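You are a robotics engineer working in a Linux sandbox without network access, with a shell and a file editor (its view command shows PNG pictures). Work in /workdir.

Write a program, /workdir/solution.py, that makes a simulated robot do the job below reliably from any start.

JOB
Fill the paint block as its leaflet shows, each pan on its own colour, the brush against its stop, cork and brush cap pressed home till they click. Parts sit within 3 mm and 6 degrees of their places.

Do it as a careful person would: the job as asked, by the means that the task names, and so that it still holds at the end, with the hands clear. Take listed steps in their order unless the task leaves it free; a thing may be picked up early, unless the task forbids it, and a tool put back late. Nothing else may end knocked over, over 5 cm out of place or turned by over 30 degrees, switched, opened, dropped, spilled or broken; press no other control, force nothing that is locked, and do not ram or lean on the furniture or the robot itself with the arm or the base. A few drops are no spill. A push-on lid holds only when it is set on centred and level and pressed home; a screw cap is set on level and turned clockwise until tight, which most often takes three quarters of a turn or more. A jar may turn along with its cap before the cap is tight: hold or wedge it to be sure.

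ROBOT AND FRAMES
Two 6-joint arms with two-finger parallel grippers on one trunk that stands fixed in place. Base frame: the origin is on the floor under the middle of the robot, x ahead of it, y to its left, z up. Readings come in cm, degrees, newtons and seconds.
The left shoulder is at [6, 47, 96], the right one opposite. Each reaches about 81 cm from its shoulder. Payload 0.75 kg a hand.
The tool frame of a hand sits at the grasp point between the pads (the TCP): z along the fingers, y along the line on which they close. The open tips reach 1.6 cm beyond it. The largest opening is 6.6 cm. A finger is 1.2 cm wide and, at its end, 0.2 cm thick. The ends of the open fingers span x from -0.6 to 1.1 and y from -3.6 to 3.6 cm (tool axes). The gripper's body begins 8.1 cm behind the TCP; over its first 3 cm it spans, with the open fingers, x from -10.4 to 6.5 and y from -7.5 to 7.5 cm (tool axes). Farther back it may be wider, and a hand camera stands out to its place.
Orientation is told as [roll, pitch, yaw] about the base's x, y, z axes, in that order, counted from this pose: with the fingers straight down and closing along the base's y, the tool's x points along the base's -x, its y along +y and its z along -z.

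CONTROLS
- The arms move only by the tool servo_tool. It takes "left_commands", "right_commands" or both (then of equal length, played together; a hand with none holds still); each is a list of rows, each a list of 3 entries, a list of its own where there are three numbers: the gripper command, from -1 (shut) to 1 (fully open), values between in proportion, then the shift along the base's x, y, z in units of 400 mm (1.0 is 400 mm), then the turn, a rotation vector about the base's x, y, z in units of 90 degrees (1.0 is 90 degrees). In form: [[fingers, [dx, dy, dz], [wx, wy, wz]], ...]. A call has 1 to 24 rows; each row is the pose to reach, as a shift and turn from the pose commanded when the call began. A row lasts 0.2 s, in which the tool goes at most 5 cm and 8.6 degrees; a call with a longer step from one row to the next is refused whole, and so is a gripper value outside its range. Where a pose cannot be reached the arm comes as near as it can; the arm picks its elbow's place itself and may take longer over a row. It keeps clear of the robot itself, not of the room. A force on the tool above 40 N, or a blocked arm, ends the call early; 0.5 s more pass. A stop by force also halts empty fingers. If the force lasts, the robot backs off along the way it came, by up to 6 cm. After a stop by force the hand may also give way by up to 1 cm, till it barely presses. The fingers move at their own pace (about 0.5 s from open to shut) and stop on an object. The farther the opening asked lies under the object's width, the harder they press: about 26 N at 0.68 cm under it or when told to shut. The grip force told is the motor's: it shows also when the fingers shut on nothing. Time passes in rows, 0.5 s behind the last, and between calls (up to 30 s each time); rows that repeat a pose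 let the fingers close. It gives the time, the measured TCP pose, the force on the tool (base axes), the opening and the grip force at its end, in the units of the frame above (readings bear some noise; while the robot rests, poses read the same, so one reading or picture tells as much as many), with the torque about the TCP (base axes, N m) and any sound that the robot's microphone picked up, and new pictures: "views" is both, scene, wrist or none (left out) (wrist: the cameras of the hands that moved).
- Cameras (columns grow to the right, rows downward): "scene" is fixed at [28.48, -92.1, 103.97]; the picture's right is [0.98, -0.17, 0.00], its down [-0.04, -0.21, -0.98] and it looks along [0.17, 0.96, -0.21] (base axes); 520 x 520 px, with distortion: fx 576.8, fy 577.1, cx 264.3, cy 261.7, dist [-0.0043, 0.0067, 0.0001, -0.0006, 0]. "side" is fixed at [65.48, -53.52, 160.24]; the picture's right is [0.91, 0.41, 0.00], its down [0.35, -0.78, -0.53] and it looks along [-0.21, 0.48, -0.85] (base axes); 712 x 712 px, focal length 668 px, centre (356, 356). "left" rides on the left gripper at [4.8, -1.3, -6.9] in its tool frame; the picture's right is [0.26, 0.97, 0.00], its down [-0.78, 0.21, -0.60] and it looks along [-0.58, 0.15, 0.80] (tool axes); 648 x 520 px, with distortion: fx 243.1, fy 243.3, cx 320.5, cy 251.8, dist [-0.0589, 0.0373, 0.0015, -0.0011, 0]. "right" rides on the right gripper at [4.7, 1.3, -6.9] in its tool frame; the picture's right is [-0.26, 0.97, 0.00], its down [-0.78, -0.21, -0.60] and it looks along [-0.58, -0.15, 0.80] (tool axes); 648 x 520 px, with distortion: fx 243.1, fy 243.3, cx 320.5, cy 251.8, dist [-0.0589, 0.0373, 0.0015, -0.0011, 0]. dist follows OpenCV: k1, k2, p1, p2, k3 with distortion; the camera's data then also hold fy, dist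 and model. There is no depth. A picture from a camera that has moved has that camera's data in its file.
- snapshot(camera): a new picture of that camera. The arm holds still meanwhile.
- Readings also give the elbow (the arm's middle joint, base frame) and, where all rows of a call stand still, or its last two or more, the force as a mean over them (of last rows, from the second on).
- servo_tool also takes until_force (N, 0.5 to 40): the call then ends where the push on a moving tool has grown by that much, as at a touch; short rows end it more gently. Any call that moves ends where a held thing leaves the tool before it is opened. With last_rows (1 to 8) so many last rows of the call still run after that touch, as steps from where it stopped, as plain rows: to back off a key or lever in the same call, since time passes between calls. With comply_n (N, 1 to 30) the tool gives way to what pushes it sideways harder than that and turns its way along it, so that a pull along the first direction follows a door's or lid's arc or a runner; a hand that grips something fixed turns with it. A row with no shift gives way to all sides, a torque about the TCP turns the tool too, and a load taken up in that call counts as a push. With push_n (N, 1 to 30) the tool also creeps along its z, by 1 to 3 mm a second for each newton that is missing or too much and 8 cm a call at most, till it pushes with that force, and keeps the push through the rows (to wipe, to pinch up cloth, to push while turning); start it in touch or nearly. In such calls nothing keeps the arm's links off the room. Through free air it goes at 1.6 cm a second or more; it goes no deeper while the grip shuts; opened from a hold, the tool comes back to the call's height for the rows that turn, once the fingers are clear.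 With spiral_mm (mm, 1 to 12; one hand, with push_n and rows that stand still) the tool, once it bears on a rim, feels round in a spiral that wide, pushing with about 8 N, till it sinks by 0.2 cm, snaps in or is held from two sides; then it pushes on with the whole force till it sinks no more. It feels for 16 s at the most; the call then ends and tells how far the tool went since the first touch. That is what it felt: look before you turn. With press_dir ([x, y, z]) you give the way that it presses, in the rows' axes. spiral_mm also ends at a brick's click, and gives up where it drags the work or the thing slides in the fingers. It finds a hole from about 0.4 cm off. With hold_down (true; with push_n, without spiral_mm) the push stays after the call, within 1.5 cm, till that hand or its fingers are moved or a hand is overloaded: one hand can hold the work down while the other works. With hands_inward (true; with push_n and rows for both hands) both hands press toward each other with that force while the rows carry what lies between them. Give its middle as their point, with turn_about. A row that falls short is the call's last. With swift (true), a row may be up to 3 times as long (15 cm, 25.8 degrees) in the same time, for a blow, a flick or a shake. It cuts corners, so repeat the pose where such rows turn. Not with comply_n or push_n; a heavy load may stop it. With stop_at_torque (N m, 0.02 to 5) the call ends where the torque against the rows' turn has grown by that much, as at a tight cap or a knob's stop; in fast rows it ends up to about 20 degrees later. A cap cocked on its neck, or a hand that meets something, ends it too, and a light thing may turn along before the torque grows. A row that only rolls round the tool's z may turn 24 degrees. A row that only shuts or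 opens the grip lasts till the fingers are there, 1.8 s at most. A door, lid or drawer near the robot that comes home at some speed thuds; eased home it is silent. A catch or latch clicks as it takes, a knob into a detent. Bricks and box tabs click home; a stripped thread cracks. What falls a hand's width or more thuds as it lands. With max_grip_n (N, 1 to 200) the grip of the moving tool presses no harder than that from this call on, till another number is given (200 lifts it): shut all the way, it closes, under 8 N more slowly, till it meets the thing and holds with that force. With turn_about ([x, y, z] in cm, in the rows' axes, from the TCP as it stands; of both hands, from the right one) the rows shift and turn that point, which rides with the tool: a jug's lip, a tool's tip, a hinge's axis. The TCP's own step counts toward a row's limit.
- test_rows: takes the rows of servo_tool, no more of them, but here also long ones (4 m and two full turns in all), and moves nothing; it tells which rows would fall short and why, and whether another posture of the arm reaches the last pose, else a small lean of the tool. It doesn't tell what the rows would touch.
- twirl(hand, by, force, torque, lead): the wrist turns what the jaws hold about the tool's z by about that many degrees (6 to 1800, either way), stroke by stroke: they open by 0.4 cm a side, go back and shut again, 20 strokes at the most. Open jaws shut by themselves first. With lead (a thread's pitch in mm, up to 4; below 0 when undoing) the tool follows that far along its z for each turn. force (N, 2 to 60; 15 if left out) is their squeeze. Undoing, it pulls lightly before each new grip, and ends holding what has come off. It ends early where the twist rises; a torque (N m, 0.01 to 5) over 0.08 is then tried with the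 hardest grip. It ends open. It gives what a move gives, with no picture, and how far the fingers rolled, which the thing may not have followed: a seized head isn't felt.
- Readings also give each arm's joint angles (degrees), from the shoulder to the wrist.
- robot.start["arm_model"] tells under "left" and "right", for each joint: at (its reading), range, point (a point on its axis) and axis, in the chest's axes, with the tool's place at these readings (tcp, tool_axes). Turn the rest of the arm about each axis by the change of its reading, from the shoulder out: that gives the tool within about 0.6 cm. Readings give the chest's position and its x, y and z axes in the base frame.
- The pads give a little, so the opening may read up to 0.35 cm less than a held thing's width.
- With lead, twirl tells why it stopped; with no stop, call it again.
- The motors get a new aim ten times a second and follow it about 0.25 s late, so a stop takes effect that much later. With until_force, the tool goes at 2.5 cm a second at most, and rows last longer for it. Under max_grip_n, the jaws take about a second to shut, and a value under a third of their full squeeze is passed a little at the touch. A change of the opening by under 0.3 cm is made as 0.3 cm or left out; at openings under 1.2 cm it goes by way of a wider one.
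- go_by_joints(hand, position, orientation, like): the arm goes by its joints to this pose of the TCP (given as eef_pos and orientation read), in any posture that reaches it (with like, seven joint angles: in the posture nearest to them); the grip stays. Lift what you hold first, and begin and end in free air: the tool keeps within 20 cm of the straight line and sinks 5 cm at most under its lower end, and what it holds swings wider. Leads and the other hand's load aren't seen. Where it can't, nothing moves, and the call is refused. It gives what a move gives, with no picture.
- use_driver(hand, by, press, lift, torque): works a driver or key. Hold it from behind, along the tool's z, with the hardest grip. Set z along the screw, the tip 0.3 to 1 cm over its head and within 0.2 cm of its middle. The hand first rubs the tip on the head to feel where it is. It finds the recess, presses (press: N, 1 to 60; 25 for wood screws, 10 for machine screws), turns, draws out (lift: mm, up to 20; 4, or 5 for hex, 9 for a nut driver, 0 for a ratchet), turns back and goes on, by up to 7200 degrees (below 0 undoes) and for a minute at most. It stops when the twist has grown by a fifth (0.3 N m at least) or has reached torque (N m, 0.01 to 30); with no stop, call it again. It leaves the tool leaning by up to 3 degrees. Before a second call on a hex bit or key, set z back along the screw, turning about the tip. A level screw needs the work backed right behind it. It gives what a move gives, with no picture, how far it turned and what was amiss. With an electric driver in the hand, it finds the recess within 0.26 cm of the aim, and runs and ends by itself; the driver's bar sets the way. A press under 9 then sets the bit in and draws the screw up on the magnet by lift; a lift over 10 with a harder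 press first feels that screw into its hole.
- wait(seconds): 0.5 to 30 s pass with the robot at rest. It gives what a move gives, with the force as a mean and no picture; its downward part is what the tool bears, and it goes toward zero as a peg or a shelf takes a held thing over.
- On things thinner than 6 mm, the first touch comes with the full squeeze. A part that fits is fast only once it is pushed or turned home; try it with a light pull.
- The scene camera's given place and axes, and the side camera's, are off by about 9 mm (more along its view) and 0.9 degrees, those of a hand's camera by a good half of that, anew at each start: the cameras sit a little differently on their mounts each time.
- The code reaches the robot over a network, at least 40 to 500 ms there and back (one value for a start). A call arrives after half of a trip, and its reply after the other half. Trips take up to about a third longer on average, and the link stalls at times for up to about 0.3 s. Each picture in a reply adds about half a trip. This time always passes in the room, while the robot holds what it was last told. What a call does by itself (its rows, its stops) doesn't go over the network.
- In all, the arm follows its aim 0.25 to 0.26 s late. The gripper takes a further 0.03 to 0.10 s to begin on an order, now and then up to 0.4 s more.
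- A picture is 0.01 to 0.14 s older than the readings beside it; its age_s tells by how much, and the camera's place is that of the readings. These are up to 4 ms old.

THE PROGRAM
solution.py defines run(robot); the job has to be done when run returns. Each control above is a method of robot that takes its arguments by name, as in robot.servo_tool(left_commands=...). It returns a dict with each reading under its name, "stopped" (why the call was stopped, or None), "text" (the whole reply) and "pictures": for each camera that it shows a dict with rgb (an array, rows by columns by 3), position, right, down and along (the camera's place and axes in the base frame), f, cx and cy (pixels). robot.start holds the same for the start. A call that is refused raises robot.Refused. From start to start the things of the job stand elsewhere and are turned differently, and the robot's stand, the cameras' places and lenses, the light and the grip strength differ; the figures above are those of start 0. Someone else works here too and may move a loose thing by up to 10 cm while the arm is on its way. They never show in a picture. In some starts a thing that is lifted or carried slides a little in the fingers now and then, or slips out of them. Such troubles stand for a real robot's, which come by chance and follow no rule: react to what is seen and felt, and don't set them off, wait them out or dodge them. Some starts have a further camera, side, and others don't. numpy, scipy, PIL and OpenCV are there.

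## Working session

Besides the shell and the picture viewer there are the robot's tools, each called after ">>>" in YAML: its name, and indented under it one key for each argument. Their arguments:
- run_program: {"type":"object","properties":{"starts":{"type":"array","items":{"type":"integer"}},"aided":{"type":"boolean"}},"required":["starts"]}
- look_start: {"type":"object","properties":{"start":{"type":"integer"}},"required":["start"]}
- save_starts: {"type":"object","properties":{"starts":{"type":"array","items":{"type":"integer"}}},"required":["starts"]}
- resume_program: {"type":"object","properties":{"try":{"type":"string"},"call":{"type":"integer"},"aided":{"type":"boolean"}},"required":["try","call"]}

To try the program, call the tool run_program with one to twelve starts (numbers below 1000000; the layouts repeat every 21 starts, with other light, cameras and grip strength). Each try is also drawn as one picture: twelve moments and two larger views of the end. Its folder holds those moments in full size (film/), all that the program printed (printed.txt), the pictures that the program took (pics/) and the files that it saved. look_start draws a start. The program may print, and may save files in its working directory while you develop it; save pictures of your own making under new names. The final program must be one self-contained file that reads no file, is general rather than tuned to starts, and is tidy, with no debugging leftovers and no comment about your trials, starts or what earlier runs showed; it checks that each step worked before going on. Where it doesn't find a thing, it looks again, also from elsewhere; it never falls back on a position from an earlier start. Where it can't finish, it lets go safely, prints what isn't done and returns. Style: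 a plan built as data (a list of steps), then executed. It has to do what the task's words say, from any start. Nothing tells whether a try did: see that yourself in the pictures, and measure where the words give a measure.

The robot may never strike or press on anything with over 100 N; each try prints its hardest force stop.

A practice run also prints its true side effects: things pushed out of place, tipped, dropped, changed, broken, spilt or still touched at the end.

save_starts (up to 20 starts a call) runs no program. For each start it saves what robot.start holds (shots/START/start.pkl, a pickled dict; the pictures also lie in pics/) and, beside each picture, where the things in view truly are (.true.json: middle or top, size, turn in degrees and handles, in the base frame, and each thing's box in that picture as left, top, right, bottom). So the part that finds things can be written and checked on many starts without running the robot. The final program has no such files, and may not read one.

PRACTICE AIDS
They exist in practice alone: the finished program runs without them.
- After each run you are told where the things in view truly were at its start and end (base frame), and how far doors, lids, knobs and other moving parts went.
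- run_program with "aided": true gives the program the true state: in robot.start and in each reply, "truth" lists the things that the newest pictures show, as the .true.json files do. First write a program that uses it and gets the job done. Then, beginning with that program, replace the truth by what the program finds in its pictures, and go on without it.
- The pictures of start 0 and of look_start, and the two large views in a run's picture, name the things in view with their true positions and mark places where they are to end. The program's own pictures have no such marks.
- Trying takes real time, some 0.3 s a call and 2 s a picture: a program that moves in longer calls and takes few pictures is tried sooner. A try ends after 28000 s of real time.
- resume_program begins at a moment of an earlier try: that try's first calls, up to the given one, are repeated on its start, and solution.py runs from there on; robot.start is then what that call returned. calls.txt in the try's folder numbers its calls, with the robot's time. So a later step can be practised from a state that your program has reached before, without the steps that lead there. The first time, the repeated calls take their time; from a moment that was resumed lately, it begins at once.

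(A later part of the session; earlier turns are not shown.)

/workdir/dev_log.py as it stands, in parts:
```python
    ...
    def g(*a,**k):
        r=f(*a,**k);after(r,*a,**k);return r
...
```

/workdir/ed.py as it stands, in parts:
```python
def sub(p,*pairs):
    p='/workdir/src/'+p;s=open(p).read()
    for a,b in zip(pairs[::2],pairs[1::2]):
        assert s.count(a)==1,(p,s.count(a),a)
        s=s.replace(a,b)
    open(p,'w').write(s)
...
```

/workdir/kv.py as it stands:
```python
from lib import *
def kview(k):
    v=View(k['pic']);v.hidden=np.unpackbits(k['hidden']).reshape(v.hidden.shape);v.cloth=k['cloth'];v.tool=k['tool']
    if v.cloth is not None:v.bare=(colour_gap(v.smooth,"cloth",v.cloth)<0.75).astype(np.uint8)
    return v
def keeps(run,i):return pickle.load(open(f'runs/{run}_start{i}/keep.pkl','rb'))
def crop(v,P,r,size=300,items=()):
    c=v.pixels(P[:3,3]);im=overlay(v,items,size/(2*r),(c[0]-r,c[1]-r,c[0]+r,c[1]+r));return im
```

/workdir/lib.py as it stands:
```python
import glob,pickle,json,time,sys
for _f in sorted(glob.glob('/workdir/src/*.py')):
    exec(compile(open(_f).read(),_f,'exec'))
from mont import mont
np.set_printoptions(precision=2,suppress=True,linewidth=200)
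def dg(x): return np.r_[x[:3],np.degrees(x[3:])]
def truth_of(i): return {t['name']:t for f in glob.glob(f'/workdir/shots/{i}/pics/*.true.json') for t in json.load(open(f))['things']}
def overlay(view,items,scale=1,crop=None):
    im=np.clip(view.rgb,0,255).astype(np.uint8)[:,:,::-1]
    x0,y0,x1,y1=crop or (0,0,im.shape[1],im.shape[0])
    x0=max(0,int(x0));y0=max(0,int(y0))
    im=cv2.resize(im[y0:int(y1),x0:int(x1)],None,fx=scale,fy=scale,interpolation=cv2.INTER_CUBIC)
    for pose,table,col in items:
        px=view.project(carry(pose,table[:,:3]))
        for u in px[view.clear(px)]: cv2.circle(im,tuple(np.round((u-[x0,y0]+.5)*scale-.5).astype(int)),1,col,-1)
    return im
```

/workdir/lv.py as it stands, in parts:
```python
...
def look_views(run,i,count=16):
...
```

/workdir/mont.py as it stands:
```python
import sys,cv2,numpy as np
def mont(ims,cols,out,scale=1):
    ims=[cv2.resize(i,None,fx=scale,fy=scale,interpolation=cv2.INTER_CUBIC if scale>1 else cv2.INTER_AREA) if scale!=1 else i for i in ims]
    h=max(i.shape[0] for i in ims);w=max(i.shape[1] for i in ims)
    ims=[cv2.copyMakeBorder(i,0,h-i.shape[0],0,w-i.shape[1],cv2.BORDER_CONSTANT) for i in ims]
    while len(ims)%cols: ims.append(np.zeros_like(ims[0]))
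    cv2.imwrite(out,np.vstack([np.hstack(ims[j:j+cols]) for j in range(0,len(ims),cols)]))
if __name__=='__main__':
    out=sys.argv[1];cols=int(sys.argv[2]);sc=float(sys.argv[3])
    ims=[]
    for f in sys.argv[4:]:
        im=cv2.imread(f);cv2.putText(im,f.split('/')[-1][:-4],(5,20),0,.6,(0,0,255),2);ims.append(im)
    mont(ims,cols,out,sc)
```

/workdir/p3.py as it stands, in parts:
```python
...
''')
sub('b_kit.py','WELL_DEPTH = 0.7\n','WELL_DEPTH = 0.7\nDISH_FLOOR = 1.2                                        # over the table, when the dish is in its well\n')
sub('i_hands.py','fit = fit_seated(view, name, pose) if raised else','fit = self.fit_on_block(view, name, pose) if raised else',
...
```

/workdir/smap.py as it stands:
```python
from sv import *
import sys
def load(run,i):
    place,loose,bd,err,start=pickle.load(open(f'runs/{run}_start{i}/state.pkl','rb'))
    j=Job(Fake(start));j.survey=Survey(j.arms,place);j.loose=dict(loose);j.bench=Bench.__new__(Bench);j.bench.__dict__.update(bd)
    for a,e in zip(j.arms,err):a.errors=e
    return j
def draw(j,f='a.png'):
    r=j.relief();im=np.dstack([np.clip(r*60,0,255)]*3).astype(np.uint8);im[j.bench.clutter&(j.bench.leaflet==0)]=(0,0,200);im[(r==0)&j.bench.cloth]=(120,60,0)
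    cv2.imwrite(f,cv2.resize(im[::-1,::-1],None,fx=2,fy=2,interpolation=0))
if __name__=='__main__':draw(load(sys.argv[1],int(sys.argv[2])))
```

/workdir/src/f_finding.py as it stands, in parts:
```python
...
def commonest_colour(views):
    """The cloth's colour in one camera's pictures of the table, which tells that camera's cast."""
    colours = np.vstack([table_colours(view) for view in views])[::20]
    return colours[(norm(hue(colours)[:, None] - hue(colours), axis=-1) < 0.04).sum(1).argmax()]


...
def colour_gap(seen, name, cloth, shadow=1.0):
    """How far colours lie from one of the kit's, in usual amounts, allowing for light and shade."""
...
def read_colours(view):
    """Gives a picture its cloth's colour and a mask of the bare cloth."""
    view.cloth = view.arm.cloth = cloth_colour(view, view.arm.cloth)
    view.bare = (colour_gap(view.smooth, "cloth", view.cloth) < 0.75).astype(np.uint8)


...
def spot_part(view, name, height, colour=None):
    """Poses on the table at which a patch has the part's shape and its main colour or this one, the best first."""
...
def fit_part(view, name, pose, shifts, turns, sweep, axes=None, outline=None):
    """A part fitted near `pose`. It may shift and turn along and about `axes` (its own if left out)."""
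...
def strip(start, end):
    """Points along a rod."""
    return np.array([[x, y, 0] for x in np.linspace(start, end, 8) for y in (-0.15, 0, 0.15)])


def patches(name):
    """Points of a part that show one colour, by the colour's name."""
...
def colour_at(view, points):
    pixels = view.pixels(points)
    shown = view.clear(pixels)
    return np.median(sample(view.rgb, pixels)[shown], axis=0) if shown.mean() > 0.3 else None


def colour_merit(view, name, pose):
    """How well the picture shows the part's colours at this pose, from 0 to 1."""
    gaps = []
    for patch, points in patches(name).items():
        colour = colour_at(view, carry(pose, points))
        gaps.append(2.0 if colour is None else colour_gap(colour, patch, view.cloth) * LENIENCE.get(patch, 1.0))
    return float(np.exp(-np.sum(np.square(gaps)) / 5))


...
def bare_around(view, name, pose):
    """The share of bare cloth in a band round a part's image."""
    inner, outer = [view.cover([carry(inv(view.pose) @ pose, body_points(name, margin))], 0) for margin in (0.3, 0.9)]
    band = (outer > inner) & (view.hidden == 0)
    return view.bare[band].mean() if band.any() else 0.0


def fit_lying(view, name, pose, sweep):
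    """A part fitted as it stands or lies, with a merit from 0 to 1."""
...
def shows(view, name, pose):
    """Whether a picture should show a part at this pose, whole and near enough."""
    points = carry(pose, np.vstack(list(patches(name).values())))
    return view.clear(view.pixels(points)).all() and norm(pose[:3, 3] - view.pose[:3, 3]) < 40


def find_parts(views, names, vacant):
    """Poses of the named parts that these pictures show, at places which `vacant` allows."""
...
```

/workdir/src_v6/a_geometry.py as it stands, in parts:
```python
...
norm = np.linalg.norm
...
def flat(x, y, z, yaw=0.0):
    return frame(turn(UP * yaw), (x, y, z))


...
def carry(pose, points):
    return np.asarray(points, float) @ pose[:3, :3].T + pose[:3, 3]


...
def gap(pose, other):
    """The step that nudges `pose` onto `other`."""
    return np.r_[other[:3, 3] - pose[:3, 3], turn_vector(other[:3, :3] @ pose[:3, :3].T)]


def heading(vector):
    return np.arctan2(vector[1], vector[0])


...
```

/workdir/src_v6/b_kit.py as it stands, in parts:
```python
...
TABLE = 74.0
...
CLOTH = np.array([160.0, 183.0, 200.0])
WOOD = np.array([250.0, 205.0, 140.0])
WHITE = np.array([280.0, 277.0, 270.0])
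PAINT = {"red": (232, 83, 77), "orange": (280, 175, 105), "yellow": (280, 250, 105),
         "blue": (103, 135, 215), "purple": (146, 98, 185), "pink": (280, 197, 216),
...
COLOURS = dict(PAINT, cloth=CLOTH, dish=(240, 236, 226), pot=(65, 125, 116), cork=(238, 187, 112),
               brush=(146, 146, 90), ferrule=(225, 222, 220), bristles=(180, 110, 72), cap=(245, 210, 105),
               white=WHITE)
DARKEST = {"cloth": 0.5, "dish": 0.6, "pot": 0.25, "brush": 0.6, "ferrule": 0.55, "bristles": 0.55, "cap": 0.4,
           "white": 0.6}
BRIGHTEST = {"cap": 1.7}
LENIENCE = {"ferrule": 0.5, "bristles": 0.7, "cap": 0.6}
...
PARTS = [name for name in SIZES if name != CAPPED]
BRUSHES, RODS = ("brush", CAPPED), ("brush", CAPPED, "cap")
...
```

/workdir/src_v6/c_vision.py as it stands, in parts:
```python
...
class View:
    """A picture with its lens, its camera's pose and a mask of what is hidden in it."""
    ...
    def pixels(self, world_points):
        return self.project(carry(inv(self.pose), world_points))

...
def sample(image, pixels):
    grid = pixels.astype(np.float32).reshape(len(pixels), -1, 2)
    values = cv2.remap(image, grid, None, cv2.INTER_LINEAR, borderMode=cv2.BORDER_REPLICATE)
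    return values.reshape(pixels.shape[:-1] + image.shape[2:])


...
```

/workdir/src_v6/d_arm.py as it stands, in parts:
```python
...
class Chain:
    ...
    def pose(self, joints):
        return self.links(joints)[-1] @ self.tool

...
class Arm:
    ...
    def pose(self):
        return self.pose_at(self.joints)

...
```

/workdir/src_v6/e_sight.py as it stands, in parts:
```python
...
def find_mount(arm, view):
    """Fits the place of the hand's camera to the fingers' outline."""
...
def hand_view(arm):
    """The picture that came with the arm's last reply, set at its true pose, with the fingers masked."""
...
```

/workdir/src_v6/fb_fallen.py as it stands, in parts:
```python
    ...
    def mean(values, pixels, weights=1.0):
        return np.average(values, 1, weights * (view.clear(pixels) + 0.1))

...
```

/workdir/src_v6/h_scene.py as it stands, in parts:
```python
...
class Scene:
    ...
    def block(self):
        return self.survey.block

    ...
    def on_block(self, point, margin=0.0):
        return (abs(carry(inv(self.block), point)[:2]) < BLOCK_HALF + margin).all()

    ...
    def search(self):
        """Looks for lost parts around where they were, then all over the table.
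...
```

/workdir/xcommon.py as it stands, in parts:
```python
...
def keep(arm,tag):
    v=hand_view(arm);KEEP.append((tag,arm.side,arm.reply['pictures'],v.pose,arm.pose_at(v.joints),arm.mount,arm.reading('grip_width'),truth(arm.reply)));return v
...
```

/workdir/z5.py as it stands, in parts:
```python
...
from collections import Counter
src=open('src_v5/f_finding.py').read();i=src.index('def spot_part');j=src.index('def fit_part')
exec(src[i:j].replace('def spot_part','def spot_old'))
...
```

View /workdir/a.png

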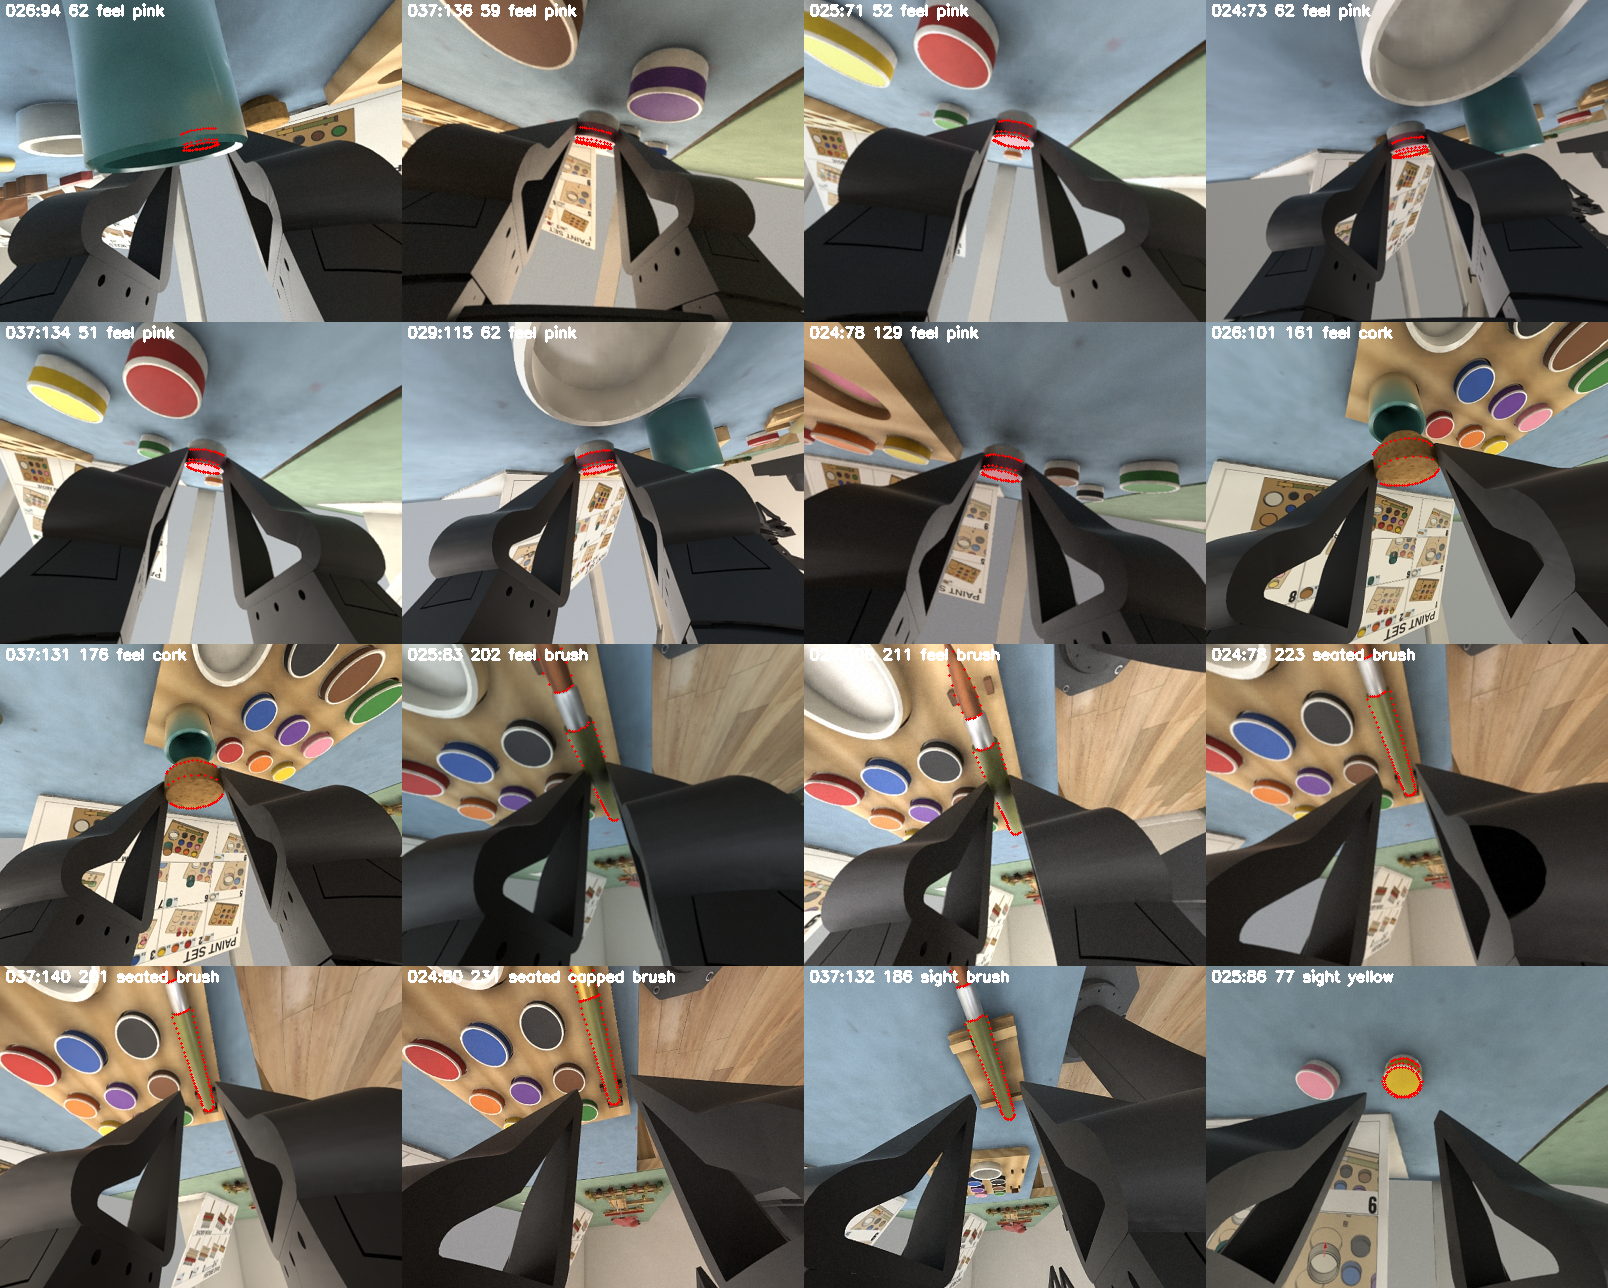

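```bash
cd /workdir && cat > t57.py <<'E'
from kv import *
import collections
D=collections.defaultdict(list)
for f in sorted(glob.glob('runs/0[23]*_start*/keep.pkl')):
    run=f.split('/')[1]
    if int(run[:3]) not in (24,25,26,29,37):continue
    last=None
    for k in pickle.load(open(f,'rb')):
        if k['tag'] in('seated','sight') and k['name'] not in RODS and k.get('cloth') is not None:
            if last is None or last[0]!=k['n']:
                v=View(k['pic']);v.hidden=np.unpackbits(k['hidden']).reshape(v.hidden.shape);last=(k['n'],v)
            v=last[1];c=colour_at(v,carry(k['fit'],patches(k['name'])[k['name']]))
            if c is not None:D[k['name']].append((*c,*k['cloth'],k['tag']=='sight',int(run[9:]),k['n']))
pickle.dump(dict(D),open('cols.pkl','wb'))
E
time python t57.py; cat > t58.py <<'E'
from lib import *
D=pickle.load(open('cols.pkl','rb'))
for n,L in D.items():
    a=np.array(L);g=np.array([colour_gap(r[:3],n,r[3:6]) for r in a]);rel=a[:,:3]*CLOTH/a[:,3:6]
    print(n,len(a),'gap',np.percentile(g,[50,90,99,100]),'model',COLOURS[n],'median',np.median(rel,0).round())
    if n in('yellow','orange'):
        for i in np.argsort(-g)[[0,2,4,8,12,20,40,60,80,100]]:print('    ',round(float(g[i]),2),a[i],rel[i].round())
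E
python t58.py
```

```text
red 106 gap [0.61 1.14 2.26 2.86] model (232, 83, 77) median [219.  86.  80.]
orange 129 gap [0.91 1.39 1.53 1.57] model (280, 175, 105) median [262. 156.  83.]
     1.57 [222.93 128.21  60.96 131.6  152.01 164.55   0.   132.   232.  ] [271. 154.  74.]
     1.51 [206.92 121.02  60.9  120.41 143.13 160.6    0.   109.   214.  ] [275. 155.  76.]
     1.48 [248.97 136.45  63.48 149.47 161.91 170.25   0.    88.   226.  ] [267. 154.  75.]
     1.45 [220.85 122.18  60.   130.64 147.38 158.81   0.   106.   256.  ] [270. 152.  76.]
     1.4 [231.1  122.35  56.72 135.16 145.3  147.51   0.    88.    66.  ] [274. 154.  77.]
     1.31 [248.97 132.16  67.47 145.89 157.78 171.32   0.    90.   232.  ] [273. 153.  79.]
     1.13 [229.94 127.57  64.18 133.86 148.8  156.42   0.    82.    55.  ] [275. 157.  82.]
     0.97 [237.59 138.99  68.36 140.74 158.03 163.52   0.   103.    56.  ] [270. 161.  84.]
     0.73 [208.77 129.79  70.62 127.31 150.74 165.06   0.    93.    69.  ] [262. 158.  86.]
     0.45 [254.85 159.74  91.72 166.71 192.27 214.95   0.   111.    76.  ] [245. 152.  85.]
yellow 185 gap [0.69 1.7  2.2  3.05] model (280, 250, 105) median [267. 239.  92.]
     3.05 [235.69 205.81  69.11 191.07 222.36 245.82   0.   139.   238.  ] [197. 169.  56.]
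     2.2 [254.98 213.62  59.03 136.33 152.2  159.25   1.    82.    56.  ] [299. 257.  74.]
     2.05 [252.88 209.24  67.63 120.41 143.13 160.6    0.   109.   216.  ] [336. 268.  84.]
     1.98 [223.42 181.25  53.43 123.46 138.36 146.22   0.   101.    75.  ] [290. 240.  73.]
     1.8 [220.92 185.99  57.14 149.   168.48 178.7    0.   141.   262.  ] [237. 202.  64.]
     1.69 [233.62 196.68  60.78 137.82 156.38 165.75   0.    92.   103.  ] [271. 230.  73.]
     1.5 [225.53 186.5   59.33 123.92 138.7  146.08   0.   101.   227.  ] [291. 246.  81.]
     1.22 [219.38 248.19 136.73 144.37 190.6  216.18   0.    95.   223.  ] [243. 238. 126.]
     0.91 [237.09 219.41 104.01 164.7  180.28 193.74   0.    99.   265.  ] [230. 223. 107.]
     0.62 [248.71 212.32  75.77 146.64 160.34 166.02   0.   113.   256.  ] [271. 242.  91.]
blue 118 gap [0.43 0.64 0.76 0.82] model (103, 135, 215) median [ 84. 115. 192.]
purple 114 gap [0.25 0.48 1.53 2.21] model (146, 98, 185) median [137.  95. 175.]
pink 145 gap [ 0.28  0.56  1.68 19.69] model (280, 197, 216) median [262. 179. 197.]
black 120 gap [0.14 0.22 0.25 2.21] model (90, 87, 86) median [80. 78. 77.]
brown 118 gap [0.34 0.58 0.65 0.66] model (159, 115, 88) median [145. 102.  75.]
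green 121 gap [0.32 0.56 0.62 0.71] model (114, 177, 103) median [ 96. 157.  89.]
dish 125 gap [0.28 0.46 1.08 1.27] model (240, 236, 226) median [249. 246. 234.]
pot 59 gap [0.71 0.96 4.26 8.64] model (65, 125, 116) median [21. 47. 44.]
cork 176 gap [0.3  0.42 0.49 0.52] model (238, 187, 112) median [226. 173. 102.]
real	0m5.342s
user	0m3.305s
sys	0m1.585s
```

```bash
cd /workdir && cat lv.py; cat > t59.py <<'E'
from lv import *
import collections
D=collections.defaultdict(list)
for run,ids in (('037',range(130,142)),('029',range(106,118)),('026',range(94,106))):
    for i in ids:
        try:job,views=look_views(run,i)
        except Exception as e:print(run,i,e);continue
        for n,P in job.loose.items():
            if n in RODS:continue
            for v in views:
                if shows(v,n,P):
                    f=fit_lying(v,n,P,1.0)
                    if f.share>.7:D[n].append((*colour_at(v,carry(f.world,patches(n)[n])),*v.cloth,norm(P[:3,3]-v.pose[:3,3]),i,0))
pickle.dump(dict(D),open('cols_far.pkl','wb'))
E
time python t59.py; sed 's/cols.pkl/cols_far.pkl/' t58.py > t58b.py; python t58b.py
```

```text
from smap import *
from PIL import Image
def look_views(run,i,count=16):
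    j=load(run,i);vs=[]
    for f in sorted(glob.glob(f'runs/{run}_start{i}/pics/*_left.png')+glob.glob(f'runs/{run}_start{i}/pics/*_right.png'))[2:2+count]:
        d=json.load(open(f[:-3]+'json'));d['rgb']=np.array(Image.open(f).convert('RGB'));arm=j.left if 'left' in f else j.right
        arm.reply=dict(arm.reply,pictures={arm.side:d})
        if arm.mount is arm.drawn_mount:
            m,s=find_mount(arm,View(d));arm.mount=m if s>.7 else arm.mount
        v=hand_view(arm);arm.joints=v.joints;vs.append(v)
    for a in j.arms:a.cloth=commonest_colour([v for v in vs[:8] if v.arm is a])
    for v in vs:read_colours(v)
    return j,vs
red 108 gap [0.41 0.84 1.11 1.15] model (232, 83, 77) median [227.  79.  73.]
orange 73 gap [0.44 1.1  1.99 2.49] model (280, 175, 105) median [262. 172. 104.]
real	1m15.869s
user	1m13.793s
sys	0m1.721s
Traceback (most recent call last):
  File "/workdir/t58b.py", line 7, in <module>
    for i in np.argsort(-g)[[0,2,4,8,12,20,40,60,80,100]]:print('    ',round(float(g[i]),2),a[i],rel[i].round())
             ~~~~~~~~~~~~~~^^^^^^^^^^^^^^^^^^^^^^^^^^^^^^
IndexError: index 80 is out of bounds for axis 0 with size 73
```

```bash
cd /workdir && cat > t58c.py <<'E'
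from lib import *
C,F=[pickle.load(open(f,'rb')) for f in('cols.pkl','cols_far.pkl')]
def gaps(L,n):
    return np.array([colour_gap(r[:3],n,r[3:6]) for r in np.array(L)])
P=[50,90,97,100]
for n in F:print(n,len(F[n]),'far',np.percentile(gaps(F[n],n),P),'close',np.percentile(gaps(C[n],n),P))
for n,opts in (('yellow',[(280,250,105),(280,245,95),(280,243,88),(280,240,80)]),('orange',[(280,175,105),(280,170,97),(280,166,90)])):
    for dk in(.8,.72):
        for o in opts:
            COLOURS[n]=o;DARKEST[n]=dk
            print(n,o,dk,'far',np.percentile(gaps(F[n],n),P),'close',np.percentile(gaps(C[n],n),P),'| others as it',{m:np.percentile(gaps(F[m],n),2).round(1).item() for m in('yellow','orange','cork','red') if m!=n},'wood',colour_gap(WOOD,n,CLOTH).round(1))
a=np.array(F['yellow']);print((a[:,:3]*CLOTH/a[:,3:6])[np.argsort(-gaps(F['yellow'],'yellow'))[:10]].round())
E
python t58c.py
```

```text
red 108 far [0.41 0.84 0.99 1.15] close [0.61 1.14 1.83 2.86]
orange 73 far [0.44 1.1  1.71 2.49] close [0.91 1.39 1.49 1.57]
yellow 104 far [0.59 1.64 2.28 2.5 ] close [0.69 1.7  2.02 3.05]
blue 163 far [0.32 0.76 0.98 1.13] close [0.43 0.64 0.7  0.82]
purple 78 far [0.23 0.31 0.4  0.54] close [0.25 0.48 0.78 2.21]
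pink 112 far [0.19 0.46 0.62 1.01] close [ 0.28  0.56  0.81 19.69]
black 87 far [0.17 0.37 1.12 3.44] close [0.14 0.22 0.24 2.21]
brown 109 far [0.32 0.67 0.79 1.22] close [0.34 0.58 0.63 0.66]
green 154 far [0.28 0.49 0.58 0.71] close [0.32 0.56 0.61 0.71]
dish 69 far [0.3  0.51 0.64 1.  ] close [0.28 0.46 0.73 1.27]
pot 127 far [0.62 0.88 0.96 1.37] close [0.71 0.96 1.05 8.64]
cork 113 far [0.22 0.35 0.51 0.76] close [0.3  0.42 0.47 0.52]
yellow (280, 250, 105) 0.8 far [0.59 1.64 2.28 2.5 ] close [0.69 1.7  2.02 3.05] | others as it {'orange': 1.7000000476837158, 'cork': 1.2999999523162842, 'red': 5.400000095367432} wood 2.0
yellow (280, 245, 95) 0.8 far [0.72 1.44 1.91 2.25] close [0.61 1.25 1.59 2.38] | others as it {'orange': 1.7999999523162842, 'cork': 1.2999999523162842, 'red': 5.400000095367432} wood 2.4
yellow (280, 243, 88) 0.8 far [0.84 1.7  2.24 2.75] close [0.63 1.17 1.62 2.06] | others as it {'orange': 1.899999976158142, 'cork': 1.600000023841858, 'red': 5.400000095367432} wood 2.9
yellow (280, 240, 80) 0.8 far [1.06 2.33 2.84 3.38] close [0.75 1.59 2.   2.65] | others as it {'orange': 2.0999999046325684, 'cork': 2.0, 'red': 5.5} wood 3.4
yellow (280, 250, 105) 0.72 far [0.6  1.65 2.28 2.49] close [0.69 1.7  2.03 2.24] | others as it {'orange': 1.7000000476837158, 'cork': 1.2999999523162842, 'red': 4.900000095367432} wood 2.0
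yellow (280, 245, 95) 0.72 far [0.73 1.43 1.91 2.25] close [0.62 1.26 1.56 1.72] | others as it {'orange': 1.7999999523162842, 'cork': 1.2999999523162842, 'red': 4.900000095367432} wood 2.4
yellow (280, 243, 88) 0.72 far [0.85 1.7  2.24 2.75] close [0.66 1.14 1.53 2.06] | others as it {'orange': 1.899999976158142, 'cork': 1.600000023841858, 'red': 5.0} wood 2.9
yellow (280, 240, 80) 0.72 far [1.06 2.33 2.84 3.38] close [0.72 1.6  2.   2.65] | others as it {'orange': 2.0999999046325684, 'cork': 2.0, 'red': 5.199999809265137} wood 3.4
orange (280, 175, 105) 0.8 far [0.44 1.1  1.71 2.49] close [0.91 1.39 1.49 1.57] | others as it {'yellow': 0.800000011920929, 'cork': 0.10000000149011612, 'red': 2.799999952316284} wood 1.1
orange (280, 170, 97) 0.8 far [0.52 1.28 2.06 2.38] close [0.6  1.01 1.11 1.2 ] | others as it {'yellow': 1.2999999523162842, 'cork': 0.30000001192092896, 'red': 2.700000047683716} wood 1.7
orange (280, 166, 90) 0.8 far [0.76 1.68 1.91 2.92] close [0.37 0.71 0.92 1.03] | others as it {'yellow': 1.600000023841858, 'cork': 0.6000000238418579, 'red': 2.700000047683716} wood 2.2
orange (280, 175, 105) 0.72 far [0.45 1.1  1.71 2.5 ] close [0.93 1.41 1.5  1.59] | others as it {'yellow': 0.800000011920929, 'cork': 0.10000000149011612, 'red': 2.5} wood 1.1
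orange (280, 170, 97) 0.72 far [0.55 1.28 2.05 2.38] close [0.59 1.01 1.1  1.18] | others as it {'yellow': 1.2999999523162842, 'cork': 0.30000001192092896, 'red': 2.5999999046325684} wood 1.7
orange (280, 166, 90) 0.72 far [0.76 1.68 1.91 2.92] close [0.4  0.75 0.93 1.05] | others as it {'yellow': 1.600000023841858, 'cork': 0.6000000238418579, 'red': 2.700000047683716} wood 2.2
[[292. 281. 149.]
 [234. 221. 137.]
 [243. 230. 136.]
 [271. 261. 138.]
 [216. 222. 133.]
 [247. 238. 121.]
 [279. 264. 132.]
 [235. 233. 129.]
 [216. 218. 128.]
 [213. 218. 128.]]
```

```bash
cd /workdir && python - <<'E'
from ed import *
sub('b_kit.py','"orange": (280, 175, 105), "yellow": (280, 250, 105)','"orange": (280, 170, 97), "yellow": (280, 245, 95)',
 '''           "white": 0.6}''','''           "white": 0.6, "yellow": 0.72}''')
sub('f_finding.py','''    gaps = []
    for patch, points in patches(name).items():
        colour = colour_at(view, carry(pose, points))
        gaps.append(2.0 if colour is None else colour_gap(colour, patch, view.cloth) * LENIENCE.get(patch, 1.0))
''','''    gaps = []
    for patch, points in patches(name).items():
        colour, unseen = colour_at(view, carry(pose, points)), 1.3 if gaps else 2.0     # the main colour comes first
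        gaps.append(unseen if colour is None else colour_gap(colour, patch, view.cloth) * LENIENCE.get(patch, 1.0))
''')
E
cat > t60.py <<'E'
from lv import *
M={n:[] for n in PARTS}
for run,ids in (('037',range(130,142)),('029',range(106,118)),('026',range(94,106))):
    for i in ids:
        job,views=look_views(run,i)
        found=find_parts(views,PARTS,lambda n,p:not job.on_block(p))
        d={n:(norm(gap(P,found[n])[:2]) if n in found else 99) for n,P in job.loose.items()}
        print(run,i,'missing',[n for n in PARTS if n not in found],'moved',{n:round(x,1) for n,x in d.items() if x>.6},'brush z',found['brush'][2,3].round(2),'turn',np.degrees(gap(job.loose['brush'],found['brush'])[5]).round(),flush=True)
E
time python t60.py
```

```text
037 130 missing [] moved {} brush z 75.02 turn -0.0
037 131 missing [] moved {} brush z 75.19 turn 0.0
037 132 missing [] moved {} brush z 75.38 turn 0.0
037 133 missing [] moved {} brush z 75.1 turn -0.0
037 134 missing [] moved {} brush z 74.9 turn -0.0
037 135 missing [] moved {} brush z 74.89 turn -0.0Traceback (most recent call last):
  File "/workdir/t60.py", line 8, in <module>
    print(run,i,'missing',[n for n in PARTS if n not in found],'moved',{n:round(x,1) for n,x in d.items() if x>.6},'brush z',found['brush'][2,3].round(2),'turn',np.degrees(gap(job.loose['brush'],found['brush'])[5]).round(),flush=True)
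                                                                                                                                                                                ~~~~~~~~~^^^^^^^^^
KeyError: 'brush'

real	2m6.352s
user	2m3.787s
sys	0m1.156s
```

```bash
cd /workdir && sed -i 's/        found=find_parts/        if len(job.loose)<14:continue\n        found=find_parts/; s/range(130,142)/range(137,142)/' t60.py && time timeout 570 python t60.py
```

```text
037 137 missing [] moved {} brush z 75.19 turn 0.0
037 138 missing [] moved {} brush z 74.99 turn 0.0
037 139 missing [] moved {} brush z 75.16 turn 0.0
037 140 missing [] moved {} brush z 74.99 turn 0.0
037 141 missing [] moved {} brush z 75.19 turn 0.0
029 107 missing [] moved {} brush z 75.3 turn 0.0
029 108 missing [] moved {} brush z 75.12 turn -0.0
029 109 missing [] moved {} brush z 75.02 turn 0.0
029 110 missing [] moved {} brush z 75.1 turn 0.0
029 111 missing [] moved {} brush z 75.22 turn -0.0
029 112 missing [] moved {} brush z 75.11 turn -0.0
029 113 missing [] moved {} brush z 75.03 turn 0.0
029 114 missing [] moved {} brush z 75.06 turn 0.0
029 115 missing [] moved {} brush z 75.18 turn -0.0
029 116 missing [] moved {} brush z 75.05 turn 0.0
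029 117 missing [] moved {} brush z 75.61 turn 0.0
026 94 missing [] moved {} brush z 75.21 turn -0.0
026 95 missing [] moved {} brush z 75.12 turn -0.0
026 96 missing [] moved {} brush z 74.91 turn -0.0
026 97 missing [] moved {} brush z 75.1 turn -0.0
026 98 missing [] moved {} brush z 74.86 turn 0.0
026 99 missing [] moved {} brush z 75.21 turn 0.0
026 100 missing [] moved {} brush z 75.37 turn -0.0
026 102 missing [] moved {} brush z 75.01 turn -0.0
026 103 missing [] moved {} brush z 75.24 turn 0.0
026 105 missing [] moved {} brush z 75.27 turn 0.0
real	7m39.175s
user	7m31.986s
sys	0m3.528s
```

```bash
cd /workdir && cat > t61.py <<'E'
import glob,re,numpy as np
np.set_printoptions(precision=2,suppress=True,linewidth=200)
R=[]
for f in sorted(glob.glob('runs/0[23]*_start*/dev.txt')):
    run=f.split('/')[1]
    if int(run[:3]) not in (24,25,26,29,37):continue
    s=open(f).read()
    m=re.search(r'sight brush [\d.]+ [\d.]+ \[([^\]]*)\].*\n.*picked True [\d.]+ \[([^\]]*)\]\n(?:.*block.*\n)?.*feel brush ([\d.]+) \[([^\]]*)\]',s)
    if m:
        z=float(m.group(1).split()[2]);p=np.array(m.group(2).split(),float);d=np.array(m.group(4).split(),float);R.append((z,p[2],d[2],d[0],float(m.group(3))))
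R=np.array(sorted(R));print(R[::3]);print(np.corrcoef(R[:,0],R[:,2])[0,1],np.polyfit(R[:,0]-75.2,R[:,2],1),R.std(0),R.mean(0))
E
python t61.py
```

```text
[[74.87  0.16  0.18 -0.05  0.71]
 [75.17  0.01 -0.06 -0.08  0.57]
 [75.23 -0.1  -0.02  0.02  0.76]
 [75.28 -0.1  -0.06 -0.    0.82]
 [75.29  0.26  0.14 -0.09  0.64]
 [75.31 -0.28 -0.16 -0.    0.6 ]
 [75.32 -0.14 -0.06 -0.07  0.59]
 [75.33 -0.02 -0.09 -0.08  0.77]
 [75.34 -0.18 -0.04 -0.02  0.6 ]
 [75.35  0.01 -0.13 -0.13  0.89]
 [75.36 -0.05 -0.04 -0.1   0.79]
 [75.36  0.05 -0.04  0.03  0.81]
 [75.39 -0.13 -0.1   0.    0.61]
 [75.4  -0.09 -0.11 -0.07  0.58]
 [75.4  -0.02 -0.22 -0.1   0.66]
 [75.41 -0.02 -0.06  0.02  0.65]
 [75.45 -0.17 -0.15 -0.03  0.77]]
-0.6122792309840887 [-0.49 -0.02] [0.11 0.09 0.09 0.07 0.09] [75.32 -0.04 -0.08 -0.05  0.7 ]
```

```bash
cd /workdir && cat smap.py | head -30; cat > t62.py <<'E'
from lv import *
import re
def brush_views(run,i):
    j=load(run,i);s=open(f'runs/{run}_start{i}/dev.txt').read()
    P=[np.array(m.split(),float) for m in re.findall(r'sight brush [\d.]+ [\d.]+ \[([^\]]*)\]',s)]
    arm=j.right;out=[];fs=sorted(glob.glob(f'runs/{run}_start{i}/pics/*_right.png'))[1:]
    for k,f in enumerate(fs):
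        d=json.load(open(f[:-3]+'json'))
        if k>3 and not any(norm(np.array(d['position'])-p)<16 for p in P):continue
        d['rgb']=np.array(Image.open(f).convert('RGB'));arm.reply=dict(arm.reply,pictures={'right':d})
        if arm.mount is arm.drawn_mount:
            m,sh=find_mount(arm,View(d));arm.mount=m if sh>.7 else arm.mount
        arm.reply['right_grip_width']=6.6 if k<4 else 2.9
        v=hand_view(arm);arm.joints=v.joints;out.append(v);v.f=f
        if k==3:arm.cloth=commonest_colour(out)
    for v in out[4:]:
        read_colours(v)
        if v.tool[2,3]<78.5:continue
        for p in P:
            c=[q for q in spot_part(v,'brush',75) if norm(q[:2,3]-p[:2])<3]
            if c and norm(v.tool[:2,3]-p[:2])<4:
                f=max([fit_lying(v,'brush',q,1.2) for q in c],key=lambda f:f.merit)
                if f.merit>.3:yield v,f.world
                break
R=[]
for run,ids in (('036',(0,2,6,7)),('035',(0,2,6,7)),('037',range(130,142))):
    for i in ids:
        if not glob.glob(f'runs/{run}_start{i}/state.pkl'):continue
        for v,P in brush_views(run,i):
            fs=[fit_part(v,'brush',flat(*P[:2,3],TABLE+h,heading(P[:3,0])),[1,1,d],[.01,1,6],[1.2,1.2,0]) for h,d in((.65,.04),(1.2,.1))]
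            print(run,i,v.f[-13:],'bare %.2f'%bare_around(v,'brush',P),'cloth %.2f rest %.2f'%(fs[0].share,fs[1].share),'shown %.2f'%fs[0].shown,P[:3,3],flush=True)
E
time timeout 570 python t62.py
```

```text
from sv import *
import sys
def load(run,i):
    place,loose,bd,err,start=pickle.load(open(f'runs/{run}_start{i}/state.pkl','rb'))
    j=Job(Fake(start));j.survey=Survey(j.arms,place);j.loose=dict(loose);j.bench=Bench.__new__(Bench);j.bench.__dict__.update(bd)
    for a,e in zip(j.arms,err):a.errors=e
    return j
def draw(j,f='a.png'):
    r=j.relief();im=np.dstack([np.clip(r*60,0,255)]*3).astype(np.uint8);im[j.bench.clutter&(j.bench.leaflet==0)]=(0,0,200);im[(r==0)&j.bench.cloth]=(120,60,0)
    cv2.imwrite(f,cv2.resize(im[::-1,::-1],None,fx=2,fy=2,interpolation=0))
if __name__=='__main__':draw(load(sys.argv[1],int(sys.argv[2])))
036 0 119_right.png bare 0.69 cloth 0.70 rest 0.73 shown 1.00 [ 41.53 -18.81  74.99]
036 0 128_right.png bare 0.98 cloth 0.81 rest 0.67 shown 0.99 [ 56.3  -28.35  74.65]
036 0 130_right.png bare 1.00 cloth 0.83 rest 0.84 shown 0.75 [ 56.47 -28.29  74.67]
036 0 143_right.png bare 0.99 cloth 0.72 rest 0.73 shown 0.86 [ 56.74 -28.42  74.67]
036 0 149_right.png bare 1.00 cloth 0.84 rest 0.81 shown 0.80 [ 56.81 -28.36  74.66]
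036 0 158_right.png bare 0.99 cloth 0.65 rest 0.69 shown 0.90 [ 56.49 -28.67  74.66]
036 0 163_right.png bare 1.00 cloth 0.78 rest 0.72 shown 1.00 [ 56.41 -28.66  74.65]
036 2 097_right.png bare 0.56 cloth 0.68 rest 0.90 shown 0.92 [ 45.33 -17.53  75.41]
036 2 107_right.png bare 0.98 cloth 0.89 rest 0.89 shown 0.90 [ 57.48 -18.    74.67]
036 2 110_right.png bare 1.00 cloth 0.80 rest 0.78 shown 0.90 [ 57.57 -18.08  74.66]
036 2 123_right.png bare 0.97 cloth 0.57 rest 0.66 shown 0.96 [ 57.69 -17.9   74.65]
036 2 127_right.png bare 1.00 cloth 0.92 rest 0.98 shown 0.65 [ 57.62 -17.9   74.67]
036 2 138_right.png bare 0.98 cloth 0.78 rest 0.72 shown 1.00 [ 57.67 -17.75  74.66]
036 2 141_right.png bare 1.00 cloth 0.88 rest 0.93 shown 0.91 [ 57.53 -17.76  74.66]
036 6 109_right.png bare 0.61 cloth 0.70 rest 0.71 shown 0.95 [ 40.84 -23.25  75.38]
036 6 119_right.png bare 0.98 cloth 0.81 rest 0.92 shown 0.92 [ 44.97 -43.87  74.69]
036 6 122_right.png bare 1.00 cloth 0.80 rest 0.80 shown 0.89 [ 45.25 -43.88  74.67]
036 6 134_right.png bare 0.95 cloth 0.74 rest 0.72 shown 1.00 [ 44.99 -43.9   74.68]
036 6 151_right.png bare 0.98 cloth 0.68 rest 0.67 shown 1.00 [ 44.95 -44.01  74.67]
036 6 153_right.png bare 1.00 cloth 0.90 rest 0.90 shown 0.91 [ 44.77 -43.97  74.7 ]
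036 7 135_right.png bare 0.63 cloth 0.67 rest 0.87 shown 0.97 [ 41.07 -26.08  75.35]
036 7 145_right.png bare 0.97 cloth 0.93 rest 0.93 shown 0.92 [ 56.14 -18.32  74.69]
036 7 147_right.png bare 1.00 cloth 0.84 rest 0.84 shown 0.80 [ 56.23 -18.34  74.7 ]
036 7 159_right.png bare 0.97 cloth 0.75 rest 0.74 shown 1.00 [ 56.03 -17.95  74.69]
036 7 170_right.png bare 0.95 cloth 0.87 rest 0.88 shown 1.00 [ 56.84 -17.46  74.7 ]
036 7 171_right.png bare 1.00 cloth 0.90 rest 0.92 shown 0.95 [ 56.84 -17.49  74.68]
035 0 123_right.png bare 0.70 cloth 0.70 rest 0.72 shown 1.00 [ 41.52 -18.71  75.04]
035 0 132_right.png bare 0.99 cloth 0.82 rest 0.74 shown 1.00 [ 53.76 -32.92  74.66]
035 0 134_right.png bare 1.00 cloth 0.68 rest 0.72 shown 1.00 [ 53.8  -32.96  74.67]
035 0 147_right.png bare 1.00 cloth 0.84 rest 0.75 shown 1.00 [ 53.75 -32.9   74.66]
035 2 091_right.png bare 0.54 cloth 0.67 rest 0.86 shown 0.92 [ 45.39 -17.52  75.49]
035 2 102_right.png bare 0.99 cloth 0.76 rest 0.80 shown 0.93 [ 57.98 -18.32  74.63]
035 2 104_right.png bare 1.00 cloth 0.76 rest 0.77 shown 0.95 [ 57.85 -18.39  74.66]
035 2 113_right.png bare 1.00 cloth 0.92 rest 0.96 shown 0.65 [ 57.68 -18.38  74.66]
035 2 120_right.png bare 1.00 cloth 0.84 rest 0.90 shown 0.89 [ 57.61 -17.78  74.69]
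035 6 108_right.png bare 0.61 cloth 0.70 rest 0.69 shown 0.93 [ 40.83 -23.19  75.32]
035 6 119_right.png bare 0.98 cloth 0.81 rest 0.80 shown 0.92 [ 44.97 -43.12  74.68]
035 6 121_right.png bare 1.00 cloth 0.82 rest 0.80 shown 0.86 [ 45.06 -43.15  74.66]
035 6 131_right.png bare 1.00 cloth 0.90 rest 1.00 shown 0.65 [ 45.06 -43.26  74.67]
035 6 133_right.png bare 1.00 cloth 0.87 rest 0.88 shown 0.90 [ 45.12 -43.28  74.67]
035 7 129_right.png bare 0.62 cloth 0.71 rest 0.87 shown 0.95 [ 41.18 -26.05  75.31]
035 7 140_right.png bare 0.97 cloth 0.91 rest 0.91 shown 0.93 [ 56.56 -17.73  74.69]
035 7 142_right.png bare 1.00 cloth 0.79 rest 0.83 shown 0.84 [ 56.56 -17.66  74.67]
035 7 156_right.png bare 1.00 cloth 0.89 rest 0.90 shown 0.98 [ 56.71 -17.12  74.68]
037 130 213_right.png bare 0.56 cloth 0.73 rest 0.88 shown 0.90 [ 49.45 -14.61  75.35]
037 131 229_right.png bare 0.65 cloth 0.71 rest 0.84 shown 1.00 [ 56.12 -28.11  75.33]
037 132 225_right.png bare 0.55 cloth 0.78 rest 0.80 shown 0.89 [ 40.82 -23.23  75.3 ]
037 133 246_right.png bare 0.57 cloth 0.76 rest 0.79 shown 0.89 [ 41.21 -26.18  75.4 ]
037 134 246_right.png bare 0.52 cloth 0.67 rest 0.78 shown 0.90 [ 44.95 -16.39  75.46]
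037 135 217_right.png bare 0.69 cloth 0.66 rest 0.71 shown 1.00 [ 42.76 -25.33  75.34]
037 136 270_right.png bare 0.63 cloth 0.72 rest 0.83 shown 0.97 [ 42.8  -25.54  75.42]
037 137 217_right.png bare 0.67 cloth 0.72 rest 0.79 shown 1.00 [ 44.01 -26.77  75.29]
037 138 212_right.png bare 0.59 cloth 0.66 rest 0.74 shown 0.93 [ 41.83 -19.4   75.41]
037 139 227_right.png bare 0.60 cloth 0.71 rest 0.78 shown 0.95 [ 42.23 -29.89  74.89]
037 140 225_right.png bare 0.59 cloth 0.66 rest 0.94 shown 0.89 [ 56.7  -22.49  75.26]
037 141 252_right.png bare 0.59 cloth 0.69 rest 0.78 shown 0.90 [ 39.63 -24.46  75.42]
real	1m11.489s
user	1m9.611s
sys	0m0.712s
```

```bash
cd /workdir && python - <<'E'
s=open('t62.py').read()
a=s.index('R=[]')
open('t63.py','w').write(s[:a]+'''
def sides(v,P):return [round(float(sample(v.bare,v.pixels(carry(P,strip(-3.5,.5)+(0,y,-.6)))).mean()),2) for y in(-1.3,1.3)]
for run,ids in (('036',(0,2,6,7)),('037',range(130,136))):
    for i in ids:
        print(run,i,[(round(float(bare_around(v,'brush',P)),2),sides(v,P)) for v,P in brush_views(run,i)],flush=True)
for run,ids in (('037',range(130,142)),('029',range(106,118))):
    for i in ids:
        job,views=look_views(run,i)
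        if len(job.loose)<14:continue
        P=job.loose['brush'];o=[]
        for v in views:
            if shows(v,'brush',P):
                f=fit_part(v,'brush',flat(*P[:2,3],TABLE+1.2,heading(P[:3,0])),[1,1,.1],[.01,1,6],[1,1,0]);o.append((round(float(bare_around(v,'brush',f.world)),2),max(sides(v,f.world))))
        print(run,i,o,flush=True)
''')
E
time timeout 570 python t63.py
```

```text
036 0 [(0.69, [0.0, 0.0]), (0.98, [1.0, 1.0]), (1.0, [1.0, 1.0]), (0.99, [1.0, 1.0]), (1.0, [1.0, 1.0]), (0.99, [1.0, 1.0]), (1.0, [1.0, 1.0])]
036 2 [(0.56, [0.0, 0.0]), (0.98, [0.92, 1.0]), (1.0, [1.0, 1.0]), (0.97, [1.0, 0.88]), (1.0, [1.0, 1.0]), (0.98, [1.0, 0.92]), (1.0, [1.0, 1.0])]
036 6 [(0.61, [0.0, 0.0]), (0.98, [0.96, 1.0]), (1.0, [1.0, 1.0]), (0.95, [1.0, 1.0]), (0.98, [1.0, 1.0]), (1.0, [1.0, 1.0])]
036 7 [(0.63, [0.0, 0.0]), (0.97, [1.0, 1.0]), (1.0, [1.0, 1.0]), (0.97, [1.0, 1.0]), (0.95, [0.5, 1.0]), (1.0, [1.0, 1.0])]
037 130 [(0.56, [0.0, 0.0])]
037 131 [(0.65, [0.0, 0.0])]
037 132 [(0.55, [0.0, 0.0])]
037 133 [(0.57, [0.0, 0.0])]
037 134 [(0.52, [0.0, 0.0])]
037 135 [(0.69, [0.0, 0.0])]
037 130 [(0.63, 0.0), (0.58, 0.0), (0.6, 0.0), (0.69, 0.0)]
037 131 [(0.64, 0.0), (0.69, 0.0)]
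037 132 [(0.53, 0.0), (0.59, 0.0), (0.77, 0.0), (0.73, 0.0)]
037 133 [(0.63, 0.0), (0.59, 0.0), (0.65, 0.0)]
037 134 [(0.54, 0.0), (0.57, 0.0), (0.71, 0.0)]
037 135 [(0.61, 0.0), (0.67, 0.0), (0.5, 0.0), (0.52, 0.0), (0.6, 0.0)]
037 137 [(0.61, 0.0), (0.58, 0.0)]
037 138 [(0.62, 0.0), (0.62, 0.0), (0.6, 0.0)]
037 139 [(0.59, 0.0), (0.59, 0.0), (0.56, 0.0)]
037 140 [(0.64, 0.0), (0.77, 0.0), (0.72, 0.0), (0.76, 0.0)]
037 141 [(0.49, 0.0), (0.58, 0.0)]
029 107 [(0.56, 0.0), (0.7, 0.0)]
029 108 [(0.58, 0.0)]
029 109 [(0.62, 0.0), (0.45, 0.0), (0.53, 0.0), (0.62, 0.0), (0.72, 0.0)]
029 110 [(0.63, 0.0), (0.67, 0.0), (0.47, 0.0)]
029 111 [(0.64, 0.0), (0.59, 0.0), (0.75, 0.0), (0.71, 0.0)]
029 112 [(0.62, 0.0), (0.59, 0.0), (0.68, 0.0)]
029 113 [(0.57, 0.0)]
029 114 [(0.61, 0.0), (0.69, 0.0), (0.57, 0.0), (0.59, 0.0), (0.61, 0.0)]
029 115 [(0.56, 0.0), (0.58, 0.0)]
029 116 [(0.59, 0.0), (0.59, 0.0)]
029 117 [(0.61, 0.0), (0.62, 0.0), (0.57, 0.0), (0.59, 0.0)]
real	1m11.350s
user	1m8.751s
sys	0m1.888s
```

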